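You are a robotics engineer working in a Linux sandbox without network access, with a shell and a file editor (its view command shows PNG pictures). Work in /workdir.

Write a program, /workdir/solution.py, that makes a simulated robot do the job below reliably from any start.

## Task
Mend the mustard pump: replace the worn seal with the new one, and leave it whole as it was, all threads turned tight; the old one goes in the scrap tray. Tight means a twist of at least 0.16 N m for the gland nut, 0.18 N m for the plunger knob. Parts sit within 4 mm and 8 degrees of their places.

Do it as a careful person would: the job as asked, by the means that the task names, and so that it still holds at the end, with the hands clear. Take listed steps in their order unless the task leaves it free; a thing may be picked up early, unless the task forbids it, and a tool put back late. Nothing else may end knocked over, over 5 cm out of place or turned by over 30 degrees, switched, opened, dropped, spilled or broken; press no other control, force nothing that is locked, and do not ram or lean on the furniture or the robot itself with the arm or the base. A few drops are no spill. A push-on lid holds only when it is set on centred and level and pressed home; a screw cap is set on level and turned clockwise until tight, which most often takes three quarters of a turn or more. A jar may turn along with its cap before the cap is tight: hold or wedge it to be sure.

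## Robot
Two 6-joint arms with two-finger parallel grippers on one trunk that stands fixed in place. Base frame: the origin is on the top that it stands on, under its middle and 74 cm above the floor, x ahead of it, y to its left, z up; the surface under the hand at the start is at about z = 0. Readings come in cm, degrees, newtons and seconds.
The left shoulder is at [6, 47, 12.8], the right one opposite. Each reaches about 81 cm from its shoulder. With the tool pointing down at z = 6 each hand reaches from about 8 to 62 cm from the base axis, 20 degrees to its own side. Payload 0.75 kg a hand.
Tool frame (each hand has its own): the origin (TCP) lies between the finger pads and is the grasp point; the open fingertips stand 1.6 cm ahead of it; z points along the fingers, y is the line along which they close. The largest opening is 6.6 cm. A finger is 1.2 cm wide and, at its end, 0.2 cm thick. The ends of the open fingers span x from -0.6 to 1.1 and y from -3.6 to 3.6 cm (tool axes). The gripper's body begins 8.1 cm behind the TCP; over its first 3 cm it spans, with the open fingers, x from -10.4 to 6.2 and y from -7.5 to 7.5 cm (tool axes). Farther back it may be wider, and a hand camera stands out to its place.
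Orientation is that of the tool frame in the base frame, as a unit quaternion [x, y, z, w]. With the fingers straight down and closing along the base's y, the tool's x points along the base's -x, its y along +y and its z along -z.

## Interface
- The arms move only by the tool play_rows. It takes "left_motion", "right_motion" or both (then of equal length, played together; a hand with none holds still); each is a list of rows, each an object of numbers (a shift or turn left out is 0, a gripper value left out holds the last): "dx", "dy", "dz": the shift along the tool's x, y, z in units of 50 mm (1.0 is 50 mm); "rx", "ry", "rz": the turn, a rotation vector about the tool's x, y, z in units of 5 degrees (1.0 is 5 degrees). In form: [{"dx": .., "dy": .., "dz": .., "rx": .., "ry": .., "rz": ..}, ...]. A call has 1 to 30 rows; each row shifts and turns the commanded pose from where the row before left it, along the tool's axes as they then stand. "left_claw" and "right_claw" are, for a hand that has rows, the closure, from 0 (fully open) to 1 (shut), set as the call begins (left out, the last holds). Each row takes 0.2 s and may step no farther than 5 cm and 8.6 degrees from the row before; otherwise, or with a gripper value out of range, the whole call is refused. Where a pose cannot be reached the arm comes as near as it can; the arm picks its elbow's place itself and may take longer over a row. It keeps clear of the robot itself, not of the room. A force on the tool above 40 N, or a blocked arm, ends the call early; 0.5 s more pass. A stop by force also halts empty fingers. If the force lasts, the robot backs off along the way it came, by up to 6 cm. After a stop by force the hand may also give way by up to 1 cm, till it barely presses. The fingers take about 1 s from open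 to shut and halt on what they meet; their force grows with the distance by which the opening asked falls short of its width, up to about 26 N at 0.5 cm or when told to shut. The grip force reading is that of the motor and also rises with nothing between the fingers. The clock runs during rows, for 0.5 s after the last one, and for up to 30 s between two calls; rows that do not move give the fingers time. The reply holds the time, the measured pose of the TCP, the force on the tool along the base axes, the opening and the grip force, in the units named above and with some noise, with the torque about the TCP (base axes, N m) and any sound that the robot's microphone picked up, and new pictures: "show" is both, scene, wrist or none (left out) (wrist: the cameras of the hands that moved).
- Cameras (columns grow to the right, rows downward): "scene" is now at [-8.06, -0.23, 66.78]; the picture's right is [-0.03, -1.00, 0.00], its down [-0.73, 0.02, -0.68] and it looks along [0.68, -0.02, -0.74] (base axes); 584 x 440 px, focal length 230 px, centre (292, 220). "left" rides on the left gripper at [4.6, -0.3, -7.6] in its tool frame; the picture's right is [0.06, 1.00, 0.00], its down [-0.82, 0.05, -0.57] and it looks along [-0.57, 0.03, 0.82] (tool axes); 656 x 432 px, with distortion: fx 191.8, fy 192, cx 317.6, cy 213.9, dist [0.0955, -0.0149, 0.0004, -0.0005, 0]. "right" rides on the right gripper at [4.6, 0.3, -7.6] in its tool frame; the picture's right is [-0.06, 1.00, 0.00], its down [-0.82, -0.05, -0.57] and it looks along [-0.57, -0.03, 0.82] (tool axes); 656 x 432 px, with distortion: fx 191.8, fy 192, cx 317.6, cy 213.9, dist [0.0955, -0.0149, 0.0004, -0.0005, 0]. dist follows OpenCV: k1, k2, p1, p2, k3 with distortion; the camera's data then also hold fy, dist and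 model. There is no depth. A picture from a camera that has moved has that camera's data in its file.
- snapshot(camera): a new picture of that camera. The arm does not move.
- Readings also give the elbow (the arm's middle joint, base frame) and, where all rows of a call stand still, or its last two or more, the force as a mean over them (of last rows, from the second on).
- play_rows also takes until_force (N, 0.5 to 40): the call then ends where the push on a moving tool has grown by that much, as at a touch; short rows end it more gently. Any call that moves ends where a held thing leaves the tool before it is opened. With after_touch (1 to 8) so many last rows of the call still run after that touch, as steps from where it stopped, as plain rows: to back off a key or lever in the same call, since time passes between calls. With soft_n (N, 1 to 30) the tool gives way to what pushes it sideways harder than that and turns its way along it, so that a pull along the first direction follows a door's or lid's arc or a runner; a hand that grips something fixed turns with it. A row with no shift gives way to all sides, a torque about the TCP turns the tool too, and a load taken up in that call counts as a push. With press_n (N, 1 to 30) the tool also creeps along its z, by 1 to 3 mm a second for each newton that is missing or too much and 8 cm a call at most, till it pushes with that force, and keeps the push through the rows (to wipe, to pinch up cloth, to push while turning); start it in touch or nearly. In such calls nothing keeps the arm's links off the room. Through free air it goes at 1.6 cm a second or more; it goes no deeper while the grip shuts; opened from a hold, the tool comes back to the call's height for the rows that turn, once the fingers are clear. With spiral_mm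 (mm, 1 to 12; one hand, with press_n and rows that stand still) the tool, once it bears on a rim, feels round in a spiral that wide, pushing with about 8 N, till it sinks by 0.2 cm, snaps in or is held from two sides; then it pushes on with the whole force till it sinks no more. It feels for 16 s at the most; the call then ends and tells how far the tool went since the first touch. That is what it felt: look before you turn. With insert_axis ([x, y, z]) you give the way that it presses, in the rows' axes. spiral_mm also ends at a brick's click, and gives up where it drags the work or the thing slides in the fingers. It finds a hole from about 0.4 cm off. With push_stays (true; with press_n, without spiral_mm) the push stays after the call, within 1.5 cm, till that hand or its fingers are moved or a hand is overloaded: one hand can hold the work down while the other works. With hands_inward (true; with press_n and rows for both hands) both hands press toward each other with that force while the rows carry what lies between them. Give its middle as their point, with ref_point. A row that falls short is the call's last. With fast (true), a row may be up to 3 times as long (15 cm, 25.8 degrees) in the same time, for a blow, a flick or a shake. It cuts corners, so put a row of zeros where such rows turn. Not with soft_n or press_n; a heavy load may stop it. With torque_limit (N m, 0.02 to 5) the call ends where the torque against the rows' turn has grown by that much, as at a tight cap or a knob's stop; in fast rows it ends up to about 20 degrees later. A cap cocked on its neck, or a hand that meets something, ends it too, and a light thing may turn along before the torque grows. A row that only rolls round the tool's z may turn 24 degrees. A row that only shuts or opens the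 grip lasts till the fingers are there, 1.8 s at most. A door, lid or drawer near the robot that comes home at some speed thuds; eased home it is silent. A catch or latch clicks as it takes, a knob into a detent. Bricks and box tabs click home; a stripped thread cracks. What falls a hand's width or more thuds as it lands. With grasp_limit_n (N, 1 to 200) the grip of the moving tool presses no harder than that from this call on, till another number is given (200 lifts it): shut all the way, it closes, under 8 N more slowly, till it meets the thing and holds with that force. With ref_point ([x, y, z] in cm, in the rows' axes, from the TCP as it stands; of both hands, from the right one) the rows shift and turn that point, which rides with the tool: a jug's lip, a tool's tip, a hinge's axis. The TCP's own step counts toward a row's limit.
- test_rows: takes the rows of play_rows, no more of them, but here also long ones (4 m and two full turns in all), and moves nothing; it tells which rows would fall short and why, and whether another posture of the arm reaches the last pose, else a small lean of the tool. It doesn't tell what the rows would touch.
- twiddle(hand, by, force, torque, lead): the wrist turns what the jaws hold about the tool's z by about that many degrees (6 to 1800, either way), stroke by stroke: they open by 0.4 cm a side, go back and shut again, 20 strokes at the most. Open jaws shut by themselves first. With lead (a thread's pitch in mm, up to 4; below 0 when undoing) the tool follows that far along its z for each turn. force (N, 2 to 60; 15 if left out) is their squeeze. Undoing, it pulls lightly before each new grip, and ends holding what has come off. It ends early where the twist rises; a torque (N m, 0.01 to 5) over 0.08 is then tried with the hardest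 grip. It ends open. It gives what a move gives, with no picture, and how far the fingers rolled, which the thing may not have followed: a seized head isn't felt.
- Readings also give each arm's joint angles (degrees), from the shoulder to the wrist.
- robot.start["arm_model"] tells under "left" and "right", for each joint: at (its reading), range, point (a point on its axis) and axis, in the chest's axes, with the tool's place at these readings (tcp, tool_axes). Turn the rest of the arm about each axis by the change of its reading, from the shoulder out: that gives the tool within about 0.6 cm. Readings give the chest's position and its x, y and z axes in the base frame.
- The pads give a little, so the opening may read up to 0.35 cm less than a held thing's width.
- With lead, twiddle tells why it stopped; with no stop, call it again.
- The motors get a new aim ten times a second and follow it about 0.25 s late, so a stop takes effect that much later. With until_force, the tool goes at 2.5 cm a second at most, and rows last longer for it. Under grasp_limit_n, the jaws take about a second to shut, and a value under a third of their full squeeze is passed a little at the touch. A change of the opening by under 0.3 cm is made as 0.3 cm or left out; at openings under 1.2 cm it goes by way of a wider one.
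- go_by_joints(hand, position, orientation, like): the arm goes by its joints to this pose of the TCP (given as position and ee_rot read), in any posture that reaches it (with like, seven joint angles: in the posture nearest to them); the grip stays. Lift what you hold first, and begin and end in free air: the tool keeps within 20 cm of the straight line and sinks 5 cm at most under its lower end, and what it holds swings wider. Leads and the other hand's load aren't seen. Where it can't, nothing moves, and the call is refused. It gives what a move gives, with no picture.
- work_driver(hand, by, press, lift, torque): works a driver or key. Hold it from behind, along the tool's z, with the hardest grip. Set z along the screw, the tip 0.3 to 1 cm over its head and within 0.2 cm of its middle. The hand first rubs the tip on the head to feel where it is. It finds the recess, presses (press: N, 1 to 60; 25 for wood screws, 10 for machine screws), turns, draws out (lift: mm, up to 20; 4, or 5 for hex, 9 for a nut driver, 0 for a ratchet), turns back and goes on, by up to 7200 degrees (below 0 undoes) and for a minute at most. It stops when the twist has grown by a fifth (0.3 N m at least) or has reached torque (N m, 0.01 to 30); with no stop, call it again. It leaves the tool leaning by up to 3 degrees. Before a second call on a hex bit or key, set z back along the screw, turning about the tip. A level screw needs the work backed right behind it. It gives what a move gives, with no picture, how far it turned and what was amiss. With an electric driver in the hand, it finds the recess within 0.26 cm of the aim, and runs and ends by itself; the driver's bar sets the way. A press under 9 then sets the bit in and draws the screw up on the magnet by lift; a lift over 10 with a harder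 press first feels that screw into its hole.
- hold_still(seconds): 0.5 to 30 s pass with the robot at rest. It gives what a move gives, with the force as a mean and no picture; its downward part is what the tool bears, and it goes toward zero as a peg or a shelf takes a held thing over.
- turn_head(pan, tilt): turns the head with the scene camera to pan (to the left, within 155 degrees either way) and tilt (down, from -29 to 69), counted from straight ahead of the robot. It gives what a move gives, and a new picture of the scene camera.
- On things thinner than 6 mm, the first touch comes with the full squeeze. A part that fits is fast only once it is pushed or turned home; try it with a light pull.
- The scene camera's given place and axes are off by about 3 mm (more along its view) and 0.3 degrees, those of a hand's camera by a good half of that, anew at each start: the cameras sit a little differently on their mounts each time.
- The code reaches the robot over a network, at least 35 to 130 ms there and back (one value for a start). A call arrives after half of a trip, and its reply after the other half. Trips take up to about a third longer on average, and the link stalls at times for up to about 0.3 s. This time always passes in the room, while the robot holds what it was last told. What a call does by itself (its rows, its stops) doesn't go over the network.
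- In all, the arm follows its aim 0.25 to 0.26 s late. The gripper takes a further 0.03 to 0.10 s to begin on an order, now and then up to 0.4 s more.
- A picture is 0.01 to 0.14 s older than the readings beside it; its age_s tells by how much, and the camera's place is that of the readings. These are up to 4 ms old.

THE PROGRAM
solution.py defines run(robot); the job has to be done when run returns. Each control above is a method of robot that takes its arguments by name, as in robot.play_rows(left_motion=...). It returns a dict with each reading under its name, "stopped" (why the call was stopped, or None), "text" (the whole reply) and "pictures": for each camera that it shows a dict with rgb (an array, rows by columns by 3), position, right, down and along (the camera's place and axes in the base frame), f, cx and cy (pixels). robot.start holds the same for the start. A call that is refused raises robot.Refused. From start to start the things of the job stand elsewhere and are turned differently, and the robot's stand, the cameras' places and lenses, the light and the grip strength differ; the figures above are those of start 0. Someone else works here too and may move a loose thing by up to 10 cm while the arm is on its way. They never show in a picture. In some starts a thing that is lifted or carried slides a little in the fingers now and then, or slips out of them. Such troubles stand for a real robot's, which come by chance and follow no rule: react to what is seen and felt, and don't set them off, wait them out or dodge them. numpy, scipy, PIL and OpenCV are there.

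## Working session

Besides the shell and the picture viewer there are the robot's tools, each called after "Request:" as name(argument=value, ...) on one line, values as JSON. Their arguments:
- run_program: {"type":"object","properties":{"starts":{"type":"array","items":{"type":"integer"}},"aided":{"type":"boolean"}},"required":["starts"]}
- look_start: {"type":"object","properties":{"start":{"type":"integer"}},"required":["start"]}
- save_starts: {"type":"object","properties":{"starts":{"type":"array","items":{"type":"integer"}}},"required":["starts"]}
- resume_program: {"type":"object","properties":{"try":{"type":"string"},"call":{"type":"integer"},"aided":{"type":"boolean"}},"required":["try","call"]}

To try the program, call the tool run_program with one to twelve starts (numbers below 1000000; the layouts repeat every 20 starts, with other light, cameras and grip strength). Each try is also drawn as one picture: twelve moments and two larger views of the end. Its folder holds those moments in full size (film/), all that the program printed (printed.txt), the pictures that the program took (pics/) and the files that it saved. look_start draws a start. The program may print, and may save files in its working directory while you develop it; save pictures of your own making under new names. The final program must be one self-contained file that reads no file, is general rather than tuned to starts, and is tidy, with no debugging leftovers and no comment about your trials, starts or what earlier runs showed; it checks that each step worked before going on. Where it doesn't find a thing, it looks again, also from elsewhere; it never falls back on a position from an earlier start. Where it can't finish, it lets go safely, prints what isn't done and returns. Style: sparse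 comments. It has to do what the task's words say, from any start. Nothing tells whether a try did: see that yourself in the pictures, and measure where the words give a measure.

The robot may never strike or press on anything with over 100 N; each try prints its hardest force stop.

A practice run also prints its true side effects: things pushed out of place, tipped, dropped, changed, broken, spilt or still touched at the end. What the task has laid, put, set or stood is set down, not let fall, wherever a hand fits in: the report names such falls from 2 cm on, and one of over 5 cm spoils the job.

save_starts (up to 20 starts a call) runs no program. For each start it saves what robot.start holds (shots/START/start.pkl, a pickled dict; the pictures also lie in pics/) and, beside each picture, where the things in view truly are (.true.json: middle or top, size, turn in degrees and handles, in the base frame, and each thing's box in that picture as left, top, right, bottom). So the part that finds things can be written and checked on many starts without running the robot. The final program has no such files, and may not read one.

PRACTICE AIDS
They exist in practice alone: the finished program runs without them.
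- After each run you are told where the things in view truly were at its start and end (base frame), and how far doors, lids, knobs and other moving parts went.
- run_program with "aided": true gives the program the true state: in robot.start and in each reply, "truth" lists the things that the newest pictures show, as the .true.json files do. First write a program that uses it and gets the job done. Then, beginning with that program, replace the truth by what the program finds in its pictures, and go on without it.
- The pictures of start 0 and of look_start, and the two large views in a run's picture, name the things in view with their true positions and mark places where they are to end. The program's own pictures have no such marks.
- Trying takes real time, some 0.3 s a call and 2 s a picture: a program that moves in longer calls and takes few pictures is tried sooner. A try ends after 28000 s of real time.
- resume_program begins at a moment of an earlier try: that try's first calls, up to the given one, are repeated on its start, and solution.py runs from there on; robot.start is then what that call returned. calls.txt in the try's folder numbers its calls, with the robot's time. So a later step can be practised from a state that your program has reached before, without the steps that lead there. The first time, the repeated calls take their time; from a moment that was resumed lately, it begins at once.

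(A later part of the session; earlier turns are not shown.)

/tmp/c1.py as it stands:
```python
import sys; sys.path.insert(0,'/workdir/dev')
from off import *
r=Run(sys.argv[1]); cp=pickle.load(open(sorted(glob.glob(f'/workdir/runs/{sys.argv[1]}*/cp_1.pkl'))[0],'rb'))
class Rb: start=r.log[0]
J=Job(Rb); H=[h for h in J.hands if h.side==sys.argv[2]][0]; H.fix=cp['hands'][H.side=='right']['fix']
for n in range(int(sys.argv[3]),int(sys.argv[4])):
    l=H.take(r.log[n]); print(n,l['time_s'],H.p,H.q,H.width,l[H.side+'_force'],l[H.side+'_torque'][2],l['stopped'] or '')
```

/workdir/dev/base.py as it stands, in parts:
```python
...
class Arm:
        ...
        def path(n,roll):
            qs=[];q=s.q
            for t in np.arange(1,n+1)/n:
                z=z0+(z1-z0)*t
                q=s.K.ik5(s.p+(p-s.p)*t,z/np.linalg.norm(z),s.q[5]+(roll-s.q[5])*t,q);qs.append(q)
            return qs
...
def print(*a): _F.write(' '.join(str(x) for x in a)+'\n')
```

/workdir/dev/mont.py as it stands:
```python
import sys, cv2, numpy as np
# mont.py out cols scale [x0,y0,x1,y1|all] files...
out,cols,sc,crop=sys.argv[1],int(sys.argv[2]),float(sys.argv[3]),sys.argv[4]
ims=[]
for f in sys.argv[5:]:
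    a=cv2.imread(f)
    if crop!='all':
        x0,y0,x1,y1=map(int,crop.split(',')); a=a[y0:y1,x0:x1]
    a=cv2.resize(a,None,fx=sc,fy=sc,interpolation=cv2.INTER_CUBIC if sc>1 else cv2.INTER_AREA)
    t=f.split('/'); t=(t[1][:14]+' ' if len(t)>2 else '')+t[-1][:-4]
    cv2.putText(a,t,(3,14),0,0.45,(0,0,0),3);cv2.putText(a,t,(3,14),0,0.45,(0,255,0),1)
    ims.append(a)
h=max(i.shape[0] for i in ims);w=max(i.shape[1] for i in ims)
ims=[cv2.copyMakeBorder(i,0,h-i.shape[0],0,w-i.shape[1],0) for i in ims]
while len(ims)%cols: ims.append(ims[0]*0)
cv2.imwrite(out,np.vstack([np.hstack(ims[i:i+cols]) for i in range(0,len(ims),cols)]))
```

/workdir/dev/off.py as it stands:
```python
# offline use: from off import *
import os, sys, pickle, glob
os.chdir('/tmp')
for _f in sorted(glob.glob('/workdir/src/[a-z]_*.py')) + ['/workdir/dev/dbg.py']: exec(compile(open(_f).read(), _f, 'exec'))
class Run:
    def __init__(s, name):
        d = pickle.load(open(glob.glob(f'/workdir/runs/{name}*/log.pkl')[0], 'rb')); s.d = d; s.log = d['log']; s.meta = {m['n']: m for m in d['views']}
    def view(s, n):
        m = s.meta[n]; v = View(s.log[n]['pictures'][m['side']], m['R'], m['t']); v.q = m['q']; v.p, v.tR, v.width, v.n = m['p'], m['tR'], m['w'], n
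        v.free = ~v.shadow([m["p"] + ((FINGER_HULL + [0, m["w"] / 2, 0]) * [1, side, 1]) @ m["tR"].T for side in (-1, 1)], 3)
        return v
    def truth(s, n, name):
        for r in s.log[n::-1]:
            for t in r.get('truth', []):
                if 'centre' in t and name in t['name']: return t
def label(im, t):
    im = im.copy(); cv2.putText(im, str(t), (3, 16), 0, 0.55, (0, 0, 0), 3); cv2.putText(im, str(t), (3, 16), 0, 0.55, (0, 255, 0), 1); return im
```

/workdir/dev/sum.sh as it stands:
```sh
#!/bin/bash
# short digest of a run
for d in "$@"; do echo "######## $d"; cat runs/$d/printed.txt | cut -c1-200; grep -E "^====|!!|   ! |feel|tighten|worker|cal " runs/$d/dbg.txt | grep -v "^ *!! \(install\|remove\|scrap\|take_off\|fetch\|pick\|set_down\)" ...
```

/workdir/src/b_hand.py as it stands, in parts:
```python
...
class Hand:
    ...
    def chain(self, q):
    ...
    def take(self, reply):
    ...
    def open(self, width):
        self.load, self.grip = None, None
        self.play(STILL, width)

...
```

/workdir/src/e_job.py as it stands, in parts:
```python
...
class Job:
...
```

View /workdir/runs/031_start0/film.png

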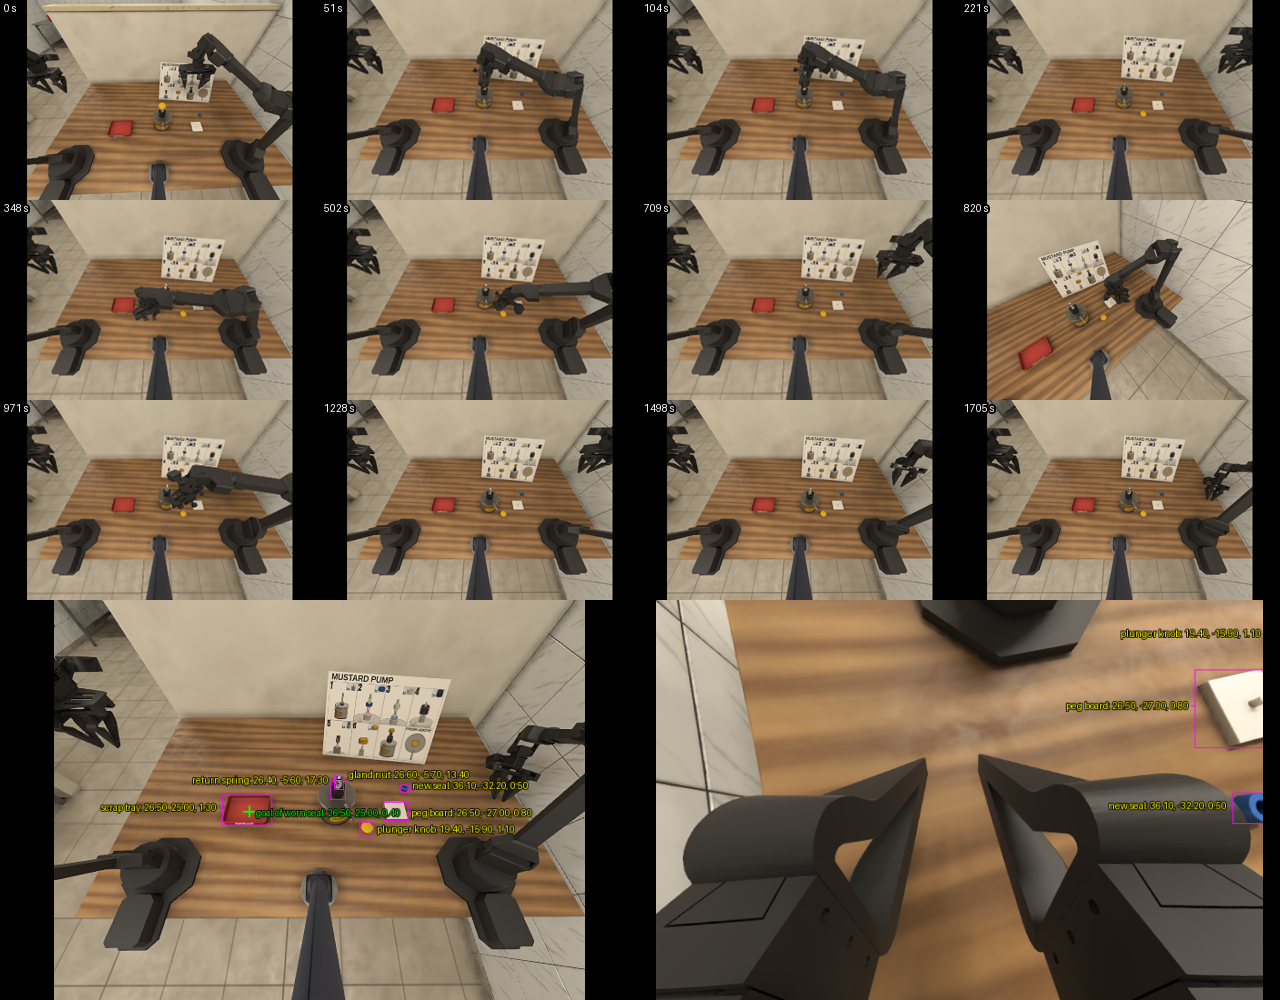

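```bash
cd /workdir && python3 /tmp/c1.py 031_start0 right 93 100 | cut -c1-150; python3 /tmp/c1.py 031_start5 right 91 97| cut -c1-150; python3 /tmp/c1.py 028_start0 right 89 95| cut -c1-150;  echo; python3 /tmp/c1.py 031_start0 right 140 146| cut -c1-170; python3 /tmp/c1.py 031_start5 right 155 170| cut -c1-170; dev/sum.sh 031_start6 031_start11
```

```text
93 180.8 [29.55 -3.1  21.23] [ 62.38  31.51  47.59  -1.   101.39  -0.22] 3.58 [10.7, 21.6, 6.4] -0.03 
94 182.7 [29.39 -3.21 17.58] [62.39 29.6  57.84 -0.8  92.84 -0.49] 3.58 [9.5, 20.6, 4.4] -0.05 
95 184.1 [29.63 -3.27 17.83] [62.32 29.82 57.   -1.3  93.49  0.1 ] 3.58 [9.6, 20.0, 4.8] 0.01 
96 185.9 [29.61 -3.27 17.88] [62.3  29.63 57.21 -1.2  93.29  0.1 ] 2.1 [8.1, 14.4, 2.8] -0.01 
97 188.3 [29.45 -3.32 24.65] [ 62.31  33.45  37.5   -0.88 109.25   0.11] 2.05 [-10.4, -19.3, -10.8] 0.0 
98 192.4 [ 33.43 -12.23  24.44] [ 52.34  17.69  63.43  -1.08  98.52 -10.8 ] 0.0 [-3.1, -4.4, -3.1] -0.01 stopped in row 4 (right hand): the held thing
99 193.8 [ 33.43 -12.23  24.45] [ 52.34  17.68  63.42  -1.08  98.52 -10.8 ] 0.0 [-3.5, -3.9, -2.3] 0.0 
91 178.8 [28.99 -7.38 21.12] [60.23 21.86 64.11 -3.59 95.84 -0.99] 3.59 [8.7, 15.8, 4.7] -0.05 
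92 180.5 [28.75 -7.56 17.58] [60.38 21.08 72.06 -3.61 88.59 -1.  ] 3.59 [1.1, 1.3, 5.9] -0.03 
93 182.0 [28.96 -7.67 17.96] [60.17 20.76 71.81 -3.81 88.75 -1.19] 3.59 [1.7, 1.2, 4.4] 0.01 
94 183.8 [28.89 -7.64 17.89] [60.19 20.79 71.9  -3.62 88.69 -1.12] 2.07 [-1.4, -3.4, 2.2] -0.01 
95 186.8 [28.97 -7.61 24.57] [ 60.28  22.29  56.78  -4.   102.49  -1.11] 0.0 [-0.4, -1.7, -0.4] -0.03 stopped in row 9 (right hand): the held thing le
96 188.2 [28.97 -7.61 24.57] [ 60.28  22.29  56.78  -4.   102.49  -1.11] 0.0 [-0.6, -0.6, -0.9] 0.0 
89 175.3 [29.63 -3.15 21.  ] [ 62.27  31.59  47.9   -0.92 101.21   0.01] 3.58 [12.3, 21.4, 8.4] -0.01 
90 177.2 [29.45 -3.25 17.56] [62.43 29.52 58.   -1.   92.68  0.39] 3.58 [8.2, 16.6, 1.9] -0.02 
91 178.6 [29.52 -3.23 17.88] [62.43 29.81 56.91 -1.18 93.61 -0.7 ] 3.58 [11.2, 20.1, 5.7] -0.02 
92 180.2 [29.48 -3.29 17.93] [62.42 29.34 57.59 -1.1  93.06 -0.68] 2.1 [7.4, 15.0, 2.2] -0.01 
93 182.7 [29.65 -3.42 24.65] [ 62.01  33.57  37.28  -0.7  109.39  -1.09] 2.1 [-9.3, -19.3, -10.3] -0.07 
94 188.5 [ 37.4  -22.41   6.83] [ 38.6   14.79 102.3   -0.81  62.81 -23.31] 2.1 [2.1, 1.0, 3.9] -0.09 

140 387.1 [  9.02 -33.08   7.66] [ 84.29  -3.79 134.87  -5.3   86.38  -6.2 ] 3.67 [-0.3, 0.9, 5.0] -0.09 
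141 393.6 [ 16.93 -10.29  21.04] [74.11  5.73 86.54 -1.22 88.6  39.98] 3.67 [-3.8, -9.7, -3.7] -0.02 
142 394.4 [ 16.89 -10.27  21.05] [74.08  5.74 86.51 -1.03 88.6  40.  ] 3.67 [-1.9, -8.2, -2.9] 0.02 
143 404.5 [21.45 -8.61 10.39] [  75.18    6.4   109.19  -18.72   50.58 -126.61] 3.35 [1.2, 3.7, -2.4] -0.14 stopped in row 30 (right hand): the force on the tool passed i
144 405.8 [21.51 -8.56 10.42] [  75.16    6.39  109.2   -18.91   50.4  -126.51] 3.35 [1.2, 5.6, -1.3] -0.15 
145 407.2 [21.5  -8.41 14.89] [  75.2     2.99  104.59  -17.32   56.99 -129.6 ] 3.35 [1.3, 0.8, -7.0] 0.07 
155 455.3 [ 17.66 -25.     5.82] [ 86.92  17.58 119.53 -34.79  88.83 153.38] 3.51 [-0.5, 2.5, 4.2] -0.04 
156 456.2 [ 17.66 -25.01   5.78] [ 86.91  17.64 119.56 -34.79  88.76 153.39] 3.51 [-0.1, 1.7, 5.0] -0.09 
157 467.8 [ 20.39 -24.25  23.94] [ 58.19 -15.69 104.69  -3.89  92.2   26.62] 3.51 [-4.0, -5.0, -4.3] 0.01 
158 470.9 [ 21.1  -24.18   8.39] [ 60.52  14.4  107.29  -8.7   92.68  -7.01] 3.51 [3.0, 6.5, 3.0] 0.03 stopped in row 11 (right hand): the force on the tool passed its li
159 472.3 [ 21.1  -24.19   8.37] [ 60.52  14.38 107.36  -8.71  92.59  -7.01] 3.51 [3.0, 5.5, 2.5] -0.03 
160 473.7 [ 21.05 -24.24  12.32] [ 60.51  10.64 104.1   -8.7   99.34  -8.31] 3.51 [-0.1, 1.6, -5.9] 0.03 
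161 477.9 [ 26.58 -47.1   32.8 ] [ -0.28 -23.71  93.99  -3.3  111.8   -0.41] 3.51 [-5.5, -0.4, -8.3] 0.04 
162 479.1 [ 26.61 -47.11  32.88] [ -0.31 -23.57  93.71  -3.31 111.98  -0.4 ] 3.51 [-5.5, 0.5, -6.2] 0.05 
163 484.1 [ 20.84 -24.41   8.49] [ 60.53  14.02 107.78  -8.39  92.97  -7.71] 3.51 [1.2, 3.6, 0.4] -0.01 stopped in row 16 (right hand): the force on the tool passed its l
164 485.6 [ 20.83 -24.42   8.48] [ 60.53  14.01 107.82  -8.39  92.91  -7.71] 3.51 [2.4, 3.9, -0.2] 0.02 
165 487.0 [ 20.76 -24.49  12.45] [ 60.5   10.25 104.56  -8.32  99.81  -8.8 ] 3.51 [0.3, 0.4, -6.6] -0.01 
166 491.3 [ 26.69 -47.14  32.84] [ -0.59 -23.29  93.6   -3.09 112.1   -0.5 ] 3.51 [-4.8, -0.2, -8.1] 0.06 
167 492.4 [ 26.72 -47.14  32.86] [ -0.59 -23.23  93.5   -3.09 112.13  -0.5 ] 3.51 [-4.8, -0.1, -8.3] 0.04 
168 497.5 [ 20.78 -24.31   8.46] [ 60.77  14.1  107.71  -8.42  92.9   -7.3 ] 3.51 [2.3, 4.4, 1.3] -0.02 stopped in row 16 (right hand): the force on the tool passed its l
169 499.0 [ 20.76 -24.32   8.45] [ 60.78  14.08 107.75  -8.41  92.87  -7.3 ] 3.51 [1.7, 4.7, 1.0] -0.05 
######## 031_start6
DONE
calls 459 time 866.5
====  finding the pump and the tray
  cal right [ 0.3   0.25  0.    0.26 -0.77  0.16  0.    0.   -0.   -0.12 -0.08 -0.05] misfit 0.029 [array([0.94, 0.79, 0.91, 1.  ]), array([1.  , 0.81, 0.71, 0.  ]), arra
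  cal left [ 1.57 -0.69  0.56 -2.31 -2.49 -2.17 -0.01 -0.02 -0.   -0.3   0.02  0.17] misfit 0.003 [array([1.  , 0.92, 1.  , 0.72]), array([1.  , 0.38, 0.88, 0.  ]), array
pump [24.52  2.11  0.  ] [-1.    0.07  0.  ] seal [35.53 -4.04  0.5 ] worker left
====  taking off the plunger knob
====  taking off the spring
====  taking off the gland nut
====  taking off the bush
====  putting the worn seal in the tray
====  fitting the new seal
====  fitting the bush
====  fitting the gland nut
   ! 333 play_rows stopped in row 24 (left hand): the torque grew by the amount asked; the commanded pose is now the measured one stopped in row 24 (left hand): the torqu
  344 t651 tighten() -> True [lv 11.47] T[24.4, 1.8, 13.4]/0/-75.0
====  fitting the spring
====  fitting the plunger knob
   ! 432 play_rows stopped in row 26 (left hand): the torque grew by the amount asked; the commanded pose is now the measured one stopped in row 26 (left hand): the torqu
  449 t844 tighten() -> True [lv 19.27] T[24.4, 1.9, 20.4]/0/-103.0
====  the final check
######## 031_start11
DONE
calls 474 time 972.9
====  finding the pump and the tray
  cal left [ 1.42 -0.16  0.33 -4.16 -0.9  -5.5  -0.01 -0.   -0.   -0.18 -0.17 -0.  ] misfit 0.007 [array([0.9 , 0.92, 0.95, 0.66]), array([1.  , 0.62, 1.  , 0.  ]), array
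  cal right [ 0.87  0.13  0.16 -2.05 -0.69 -2.08 -0.01  0.    0.   -0.33  0.07 -0.  ] misfit 0.023 [array([0.94, 0.85, 0.93, 0.97]), array([1.  , 0.81, 1.  , 0.  ]), arra
pump [29.67 -3.26  0.  ] [-0.99 -0.1   0.  ] seal [  5.49 -16.17   0.5 ] worker right
====  taking off the plunger knob
====  taking off the spring
====  taking off the gland nut
====  taking off the bush
====  putting the worn seal in the tray
====  fitting the new seal
====  fitting the bush
   ! 271 play_rows None the right tool went since the first touch: [-0.02, 0.12, -0.01]
  271 t555 feel() ->  [held [ 0.37 -0.01  1.12] -0] T[29.5, -3.0, 14.3]/0/-61.0 p [29.28 -3.46 15.52] r -159 w 2.32 Fz 6.0 Tz -0.01
====  fitting the gland nut
   ! 293 play_rows stopped in row 1 (right hand): it sank and bears again, or is held from two sides; the commanded pose is now the measured one the right tool went since
  293 t595 feel() ->  [held [0.48 0.   0.49] -0] T[29.5, -3.0, 14.6]/0/-62.0 p [29.28 -3.6  15.25] r -162 w 4.18 Fz -2.9 Tz -0.03
   ! 348 play_rows stopped in row 24 (right hand): the torque grew by the amount asked; the commanded pose is now the measured one stopped in row 24 (right hand): the tor
  356 t738 tighten() -> True [lv 11.50] T[29.5, -3.0, 13.4]/0/-62.0
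====  fitting the spring
====  fitting the plunger knob
   ! 446 play_rows stopped in row 25 (right hand): the torque grew by the amount asked; the commanded pose is now the measured one stopped in row 25 (right hand): the tor
  464 t951 tighten() -> True [lv 19.30] T[29.5, -3.1, 20.4]/0/-99.0
====  the final check
```

View /workdir/runs/031_start5/film.png

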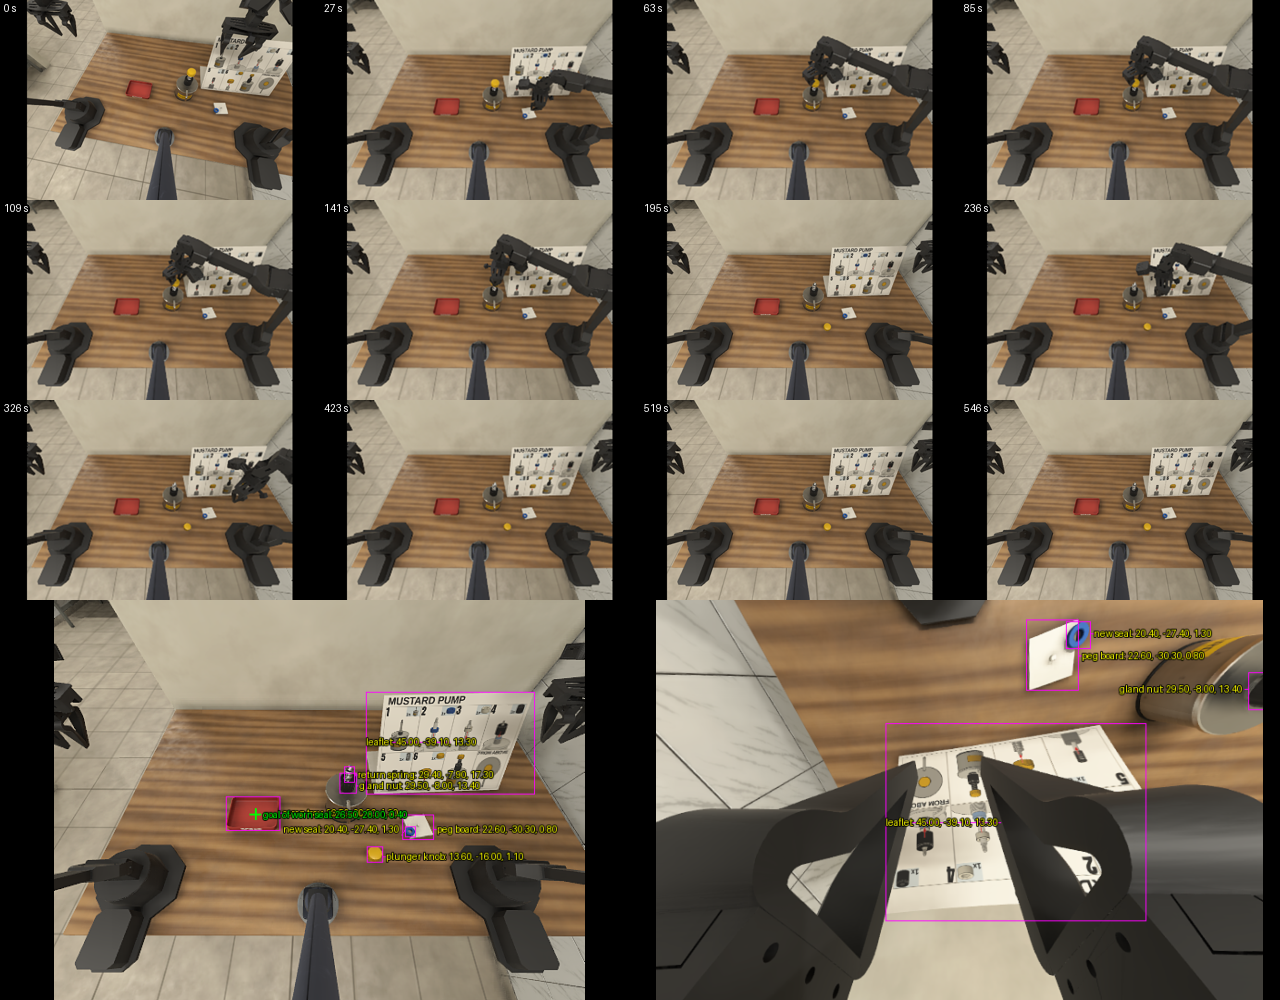

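```bash
cd /workdir && cat > /tmp/k1.py <<'E'
import sys; sys.path.insert(0,'/workdir/dev')
from off import *
for name,ns in (('031_start5',(158,163)),('031_start0',(131,132,133,143))):
    r=Run(name); cp=pickle.load(open(f'/workdir/runs/{name}/cp_2.pkl','rb'))
    class Rb: start=r.log[0]
    J=Job(Rb); H=J.hands[1]; H.fix=cp['hands'][1]['fix']
    print(cp['table']['pump'],cp['table']['spout'])
    for n in ns:
        H.take(r.log[n]); p,R,pts,ax=H.chain(H.q+H.fix[:6])
        print(n,'p',p,'\nR',R.T,'\njoints',pts,'elbow',r.log[n]['right_elbow'])
        print('corners',p+np.array([[-10.4,7.5,-8.1],[-10.4,-7.5,-8.1],[6.2,7.5,-8.1],[6.2,-7.5,-8.1],[-10.4,0,-11]])@R.T)
    del r
E
python3 /tmp/k1.py; sed -n 156,160p runs/031_start5/calls.txt; grep -n "   ! " runs/031_start0/dbg.txt | cut -c1-100
```

```text
[28.97 -7.66  0.  ] [-1.  0.  0.]
158 p [ 21.1  -24.18   8.39] 
R [[-0.32 -0.77  0.55]
 [-0.93  0.38 -0.01]
 [-0.2  -0.51 -0.84]] 
joints [[  6.   -47.     7.99]
 [  6.   -47.    12.79]
 [ 12.27 -36.11  40.68]
 [ 20.79 -21.31  30.27]
 [ 25.05 -13.91  25.07]
 [ 22.98 -19.3   16.32]] elbow [12.51, -35.5, 40.4]
corners [[ 19.12  -9.17   9.33]
 [ 33.   -14.85   9.54]
 [ 13.76 -21.96  18.46]
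 [ 27.64 -27.63  18.67]
 [ 26.63 -10.52  11.86]]
163 p [ 20.84 -24.41   8.49] 
R [[-0.31 -0.77  0.56]
 [-0.93  0.37 -0.  ]
 [-0.2  -0.52 -0.83]] 
joints [[  6.   -47.     7.99]
 [  6.   -47.    12.79]
 [ 12.18 -36.27  40.76]
 [ 20.68 -21.49  30.32]
 [ 24.94 -14.1   25.1 ]
 [ 22.79 -19.51  16.39]] elbow [12.39, -35.6, 40.49]
corners [[ 18.76  -9.42   9.44]
 [ 32.69 -15.     9.47]
 [ 13.61 -22.23  18.66]
 [ 27.54 -27.81  18.69]
 [ 26.32 -10.71  11.87]]
[29.62 -3.28  0.  ] [-0.37  0.93  0.  ]
131 p [12.75  4.34 14.  ] 
R [[-0.87 -0.5   0.  ]
 [-0.5   0.87 -0.01]
 [ 0.   -0.01 -1.  ]] 
joints [[  6.   -47.     8.01]
 [  6.   -47.    12.81]
 [  8.86 -25.25  34.12]
 [ 11.46  -5.41  34.03]
 [ 12.76   4.5   33.97]
 [ 12.75   4.41  23.5 ]] elbow [8.6, -25.0, 33.88]
corners [[18.01 16.1  22.01]
 [25.51  3.11 22.11]
 [ 3.63  7.79 22.07]
 [11.14 -5.19 22.18]
 [21.76  9.63 24.96]]
132 p [12.95  5.58  9.18] 
R [[-0.87 -0.5   0.  ]
 [-0.5   0.87 -0.01]
 [ 0.   -0.01 -1.  ]] 
joints [[  6.   -47.     8.01]
 [  6.   -47.    12.81]
 [  9.06 -23.8   32.51]
 [ 11.66  -4.09  30.28]
 [ 12.96   5.76  29.16]
 [ 12.95   5.66  18.68]] elbow [8.79, -23.63, 32.19]
corners [[18.22 17.34 17.19]
 [25.7   4.33 17.3 ]
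 [ 3.83  9.06 17.25]
 [11.31 -3.94 17.36]
 [21.96 10.86 20.14]]
133 p [12.92  5.63  9.06] 
R [[-0.87 -0.5   0.01]
 [-0.5   0.87 -0.01]
 [-0.   -0.01 -1.  ]] 
joints [[  6.   -47.     8.01]
 [  6.   -47.    12.81]
 [  9.07 -23.76  32.47]
 [ 11.66  -4.06  30.18]
 [ 12.96   5.79  29.04]
 [ 12.93   5.7   18.57]] elbow [8.79, -23.51, 32.2]
corners [[18.21 17.37 17.07]
 [25.68  4.37 17.16]
 [ 3.82  9.1  17.15]
 [11.29 -3.9  17.24]
 [21.95 10.89 20.01]]
143 p [21.45 -8.61 10.39] 
R [[ 0.82  0.46  0.35]
 [ 0.49 -0.87 -0.02]
 [ 0.29  0.18 -0.94]] 
joints [[  6.   -47.     8.01]
 [  6.   -47.    12.81]
 [  8.38 -38.38  42.06]
 [ 13.19 -20.98  33.44]
 [ 15.59 -12.28  29.13]
 [ 18.67 -10.36  19.31]] elbow [8.4, -38.1, 42.01]
corners [[ 14.27 -21.39  14.28]
 [  6.86  -8.36  14.52]
 [ 27.86 -13.78  20.02]
 [ 20.45  -0.74  20.26]
 [  9.72 -15.41  17.12]]
156 456.2 s play_rows
157 467.8 s play_rows
158 470.9 s play_rows
159 472.3 s play_rows
160 473.7 s play_rows
70:   ! 98 play_rows stopped in row 4 (right hand): the held thing left the tool; the commanded pose
101:   ! 143 play_rows stopped in row 30 (right hand): the force on the tool passed its limit at 50 
166:   ! 251 play_rows None right hand out of reach, approached as far as the arm can: row 22 (row 2
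179:   ! 276 play_rows stopped in row 1 (right hand): the force on the tool passed its limit at 44 N
207:   ! 321 play_rows stopped in row 22 (right hand): the force on the tool passed its limit at 40 
222:   ! 341 play_rows None right hand out of reach, approached as far as the arm can: row 26 (row 2
239:   ! 373 play_rows None right hand out of reach, approached as far as the arm can: row 18 (row 1
245:   ! 388 play_rows stopped in row 20 (right hand): the force on the tool passed its limit at 48 
258:   ! 403 play_rows None right hand out of reach, approached as far as the arm can: row 18 (row 1
264:   ! 414 play_rows None right hand out of reach, approached as far as the arm can: row 5 (row 5:
267:   ! 416 play_rows None right hand out of reach, approached as far as the arm can: row 19 (row 1
277:   ! 434 play_rows stopped in row 10 (right hand): the force on the tool passed its limit at 46 
```

```bash
cd /workdir && python3 dev/mont.py /tmp/m.png 3 1.6 130,60,530,330 runs/031_start0/film/04* runs/031_start0/film/05* runs/031_start0/film/08* runs/031_start5/film/02* runs/031_start5/film/07* runs/031_start5/film/08*; python3 /tmp/c1.py 031_start0 right 0 439 | grep stopped | cut -c1-120
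```

```text
98 192.4 [ 33.43 -12.23  24.44] [ 52.34  17.69  63.43  -1.08  98.52 -10.8 ] 0.0 [-3.1, -4.4, -3.1] -0.01 stopped in row 
143 404.5 [21.45 -8.61 10.39] [  75.18    6.4   109.19  -18.72   50.58 -126.61] 3.35 [1.2, 3.7, -2.4] -0.14 stopped in r
276 982.5 [20.89 -9.55 12.46] [  75.76    2.57  110.01  -18.6    52.81 -124.49] 3.33 [0.4, 0.3, 0.3] -0.11 stopped in ro
321 1184.4 [ 21.7  -12.67  10.77] [  66.43    7.86  103.89   -1.89   67.76 -164.6 ] 3.62 [2.0, 8.0, 4.5] 0.12 stopped in
388 1490.8 [ 20.95 -31.87   1.59] [ 56.02  15.74 124.41 -12.07  77.4  -12.4 ] 3.6 [0.4, 1.0, 5.3] -0.12 stopped in row 2
434 1696.5 [ 27.89 -16.89   6.49] [48.13 23.7  92.89 11.11 84.88 51.3 ] 3.65 [9.4, 8.4, 0.4] -0.04 stopped in row 10 (ri
```

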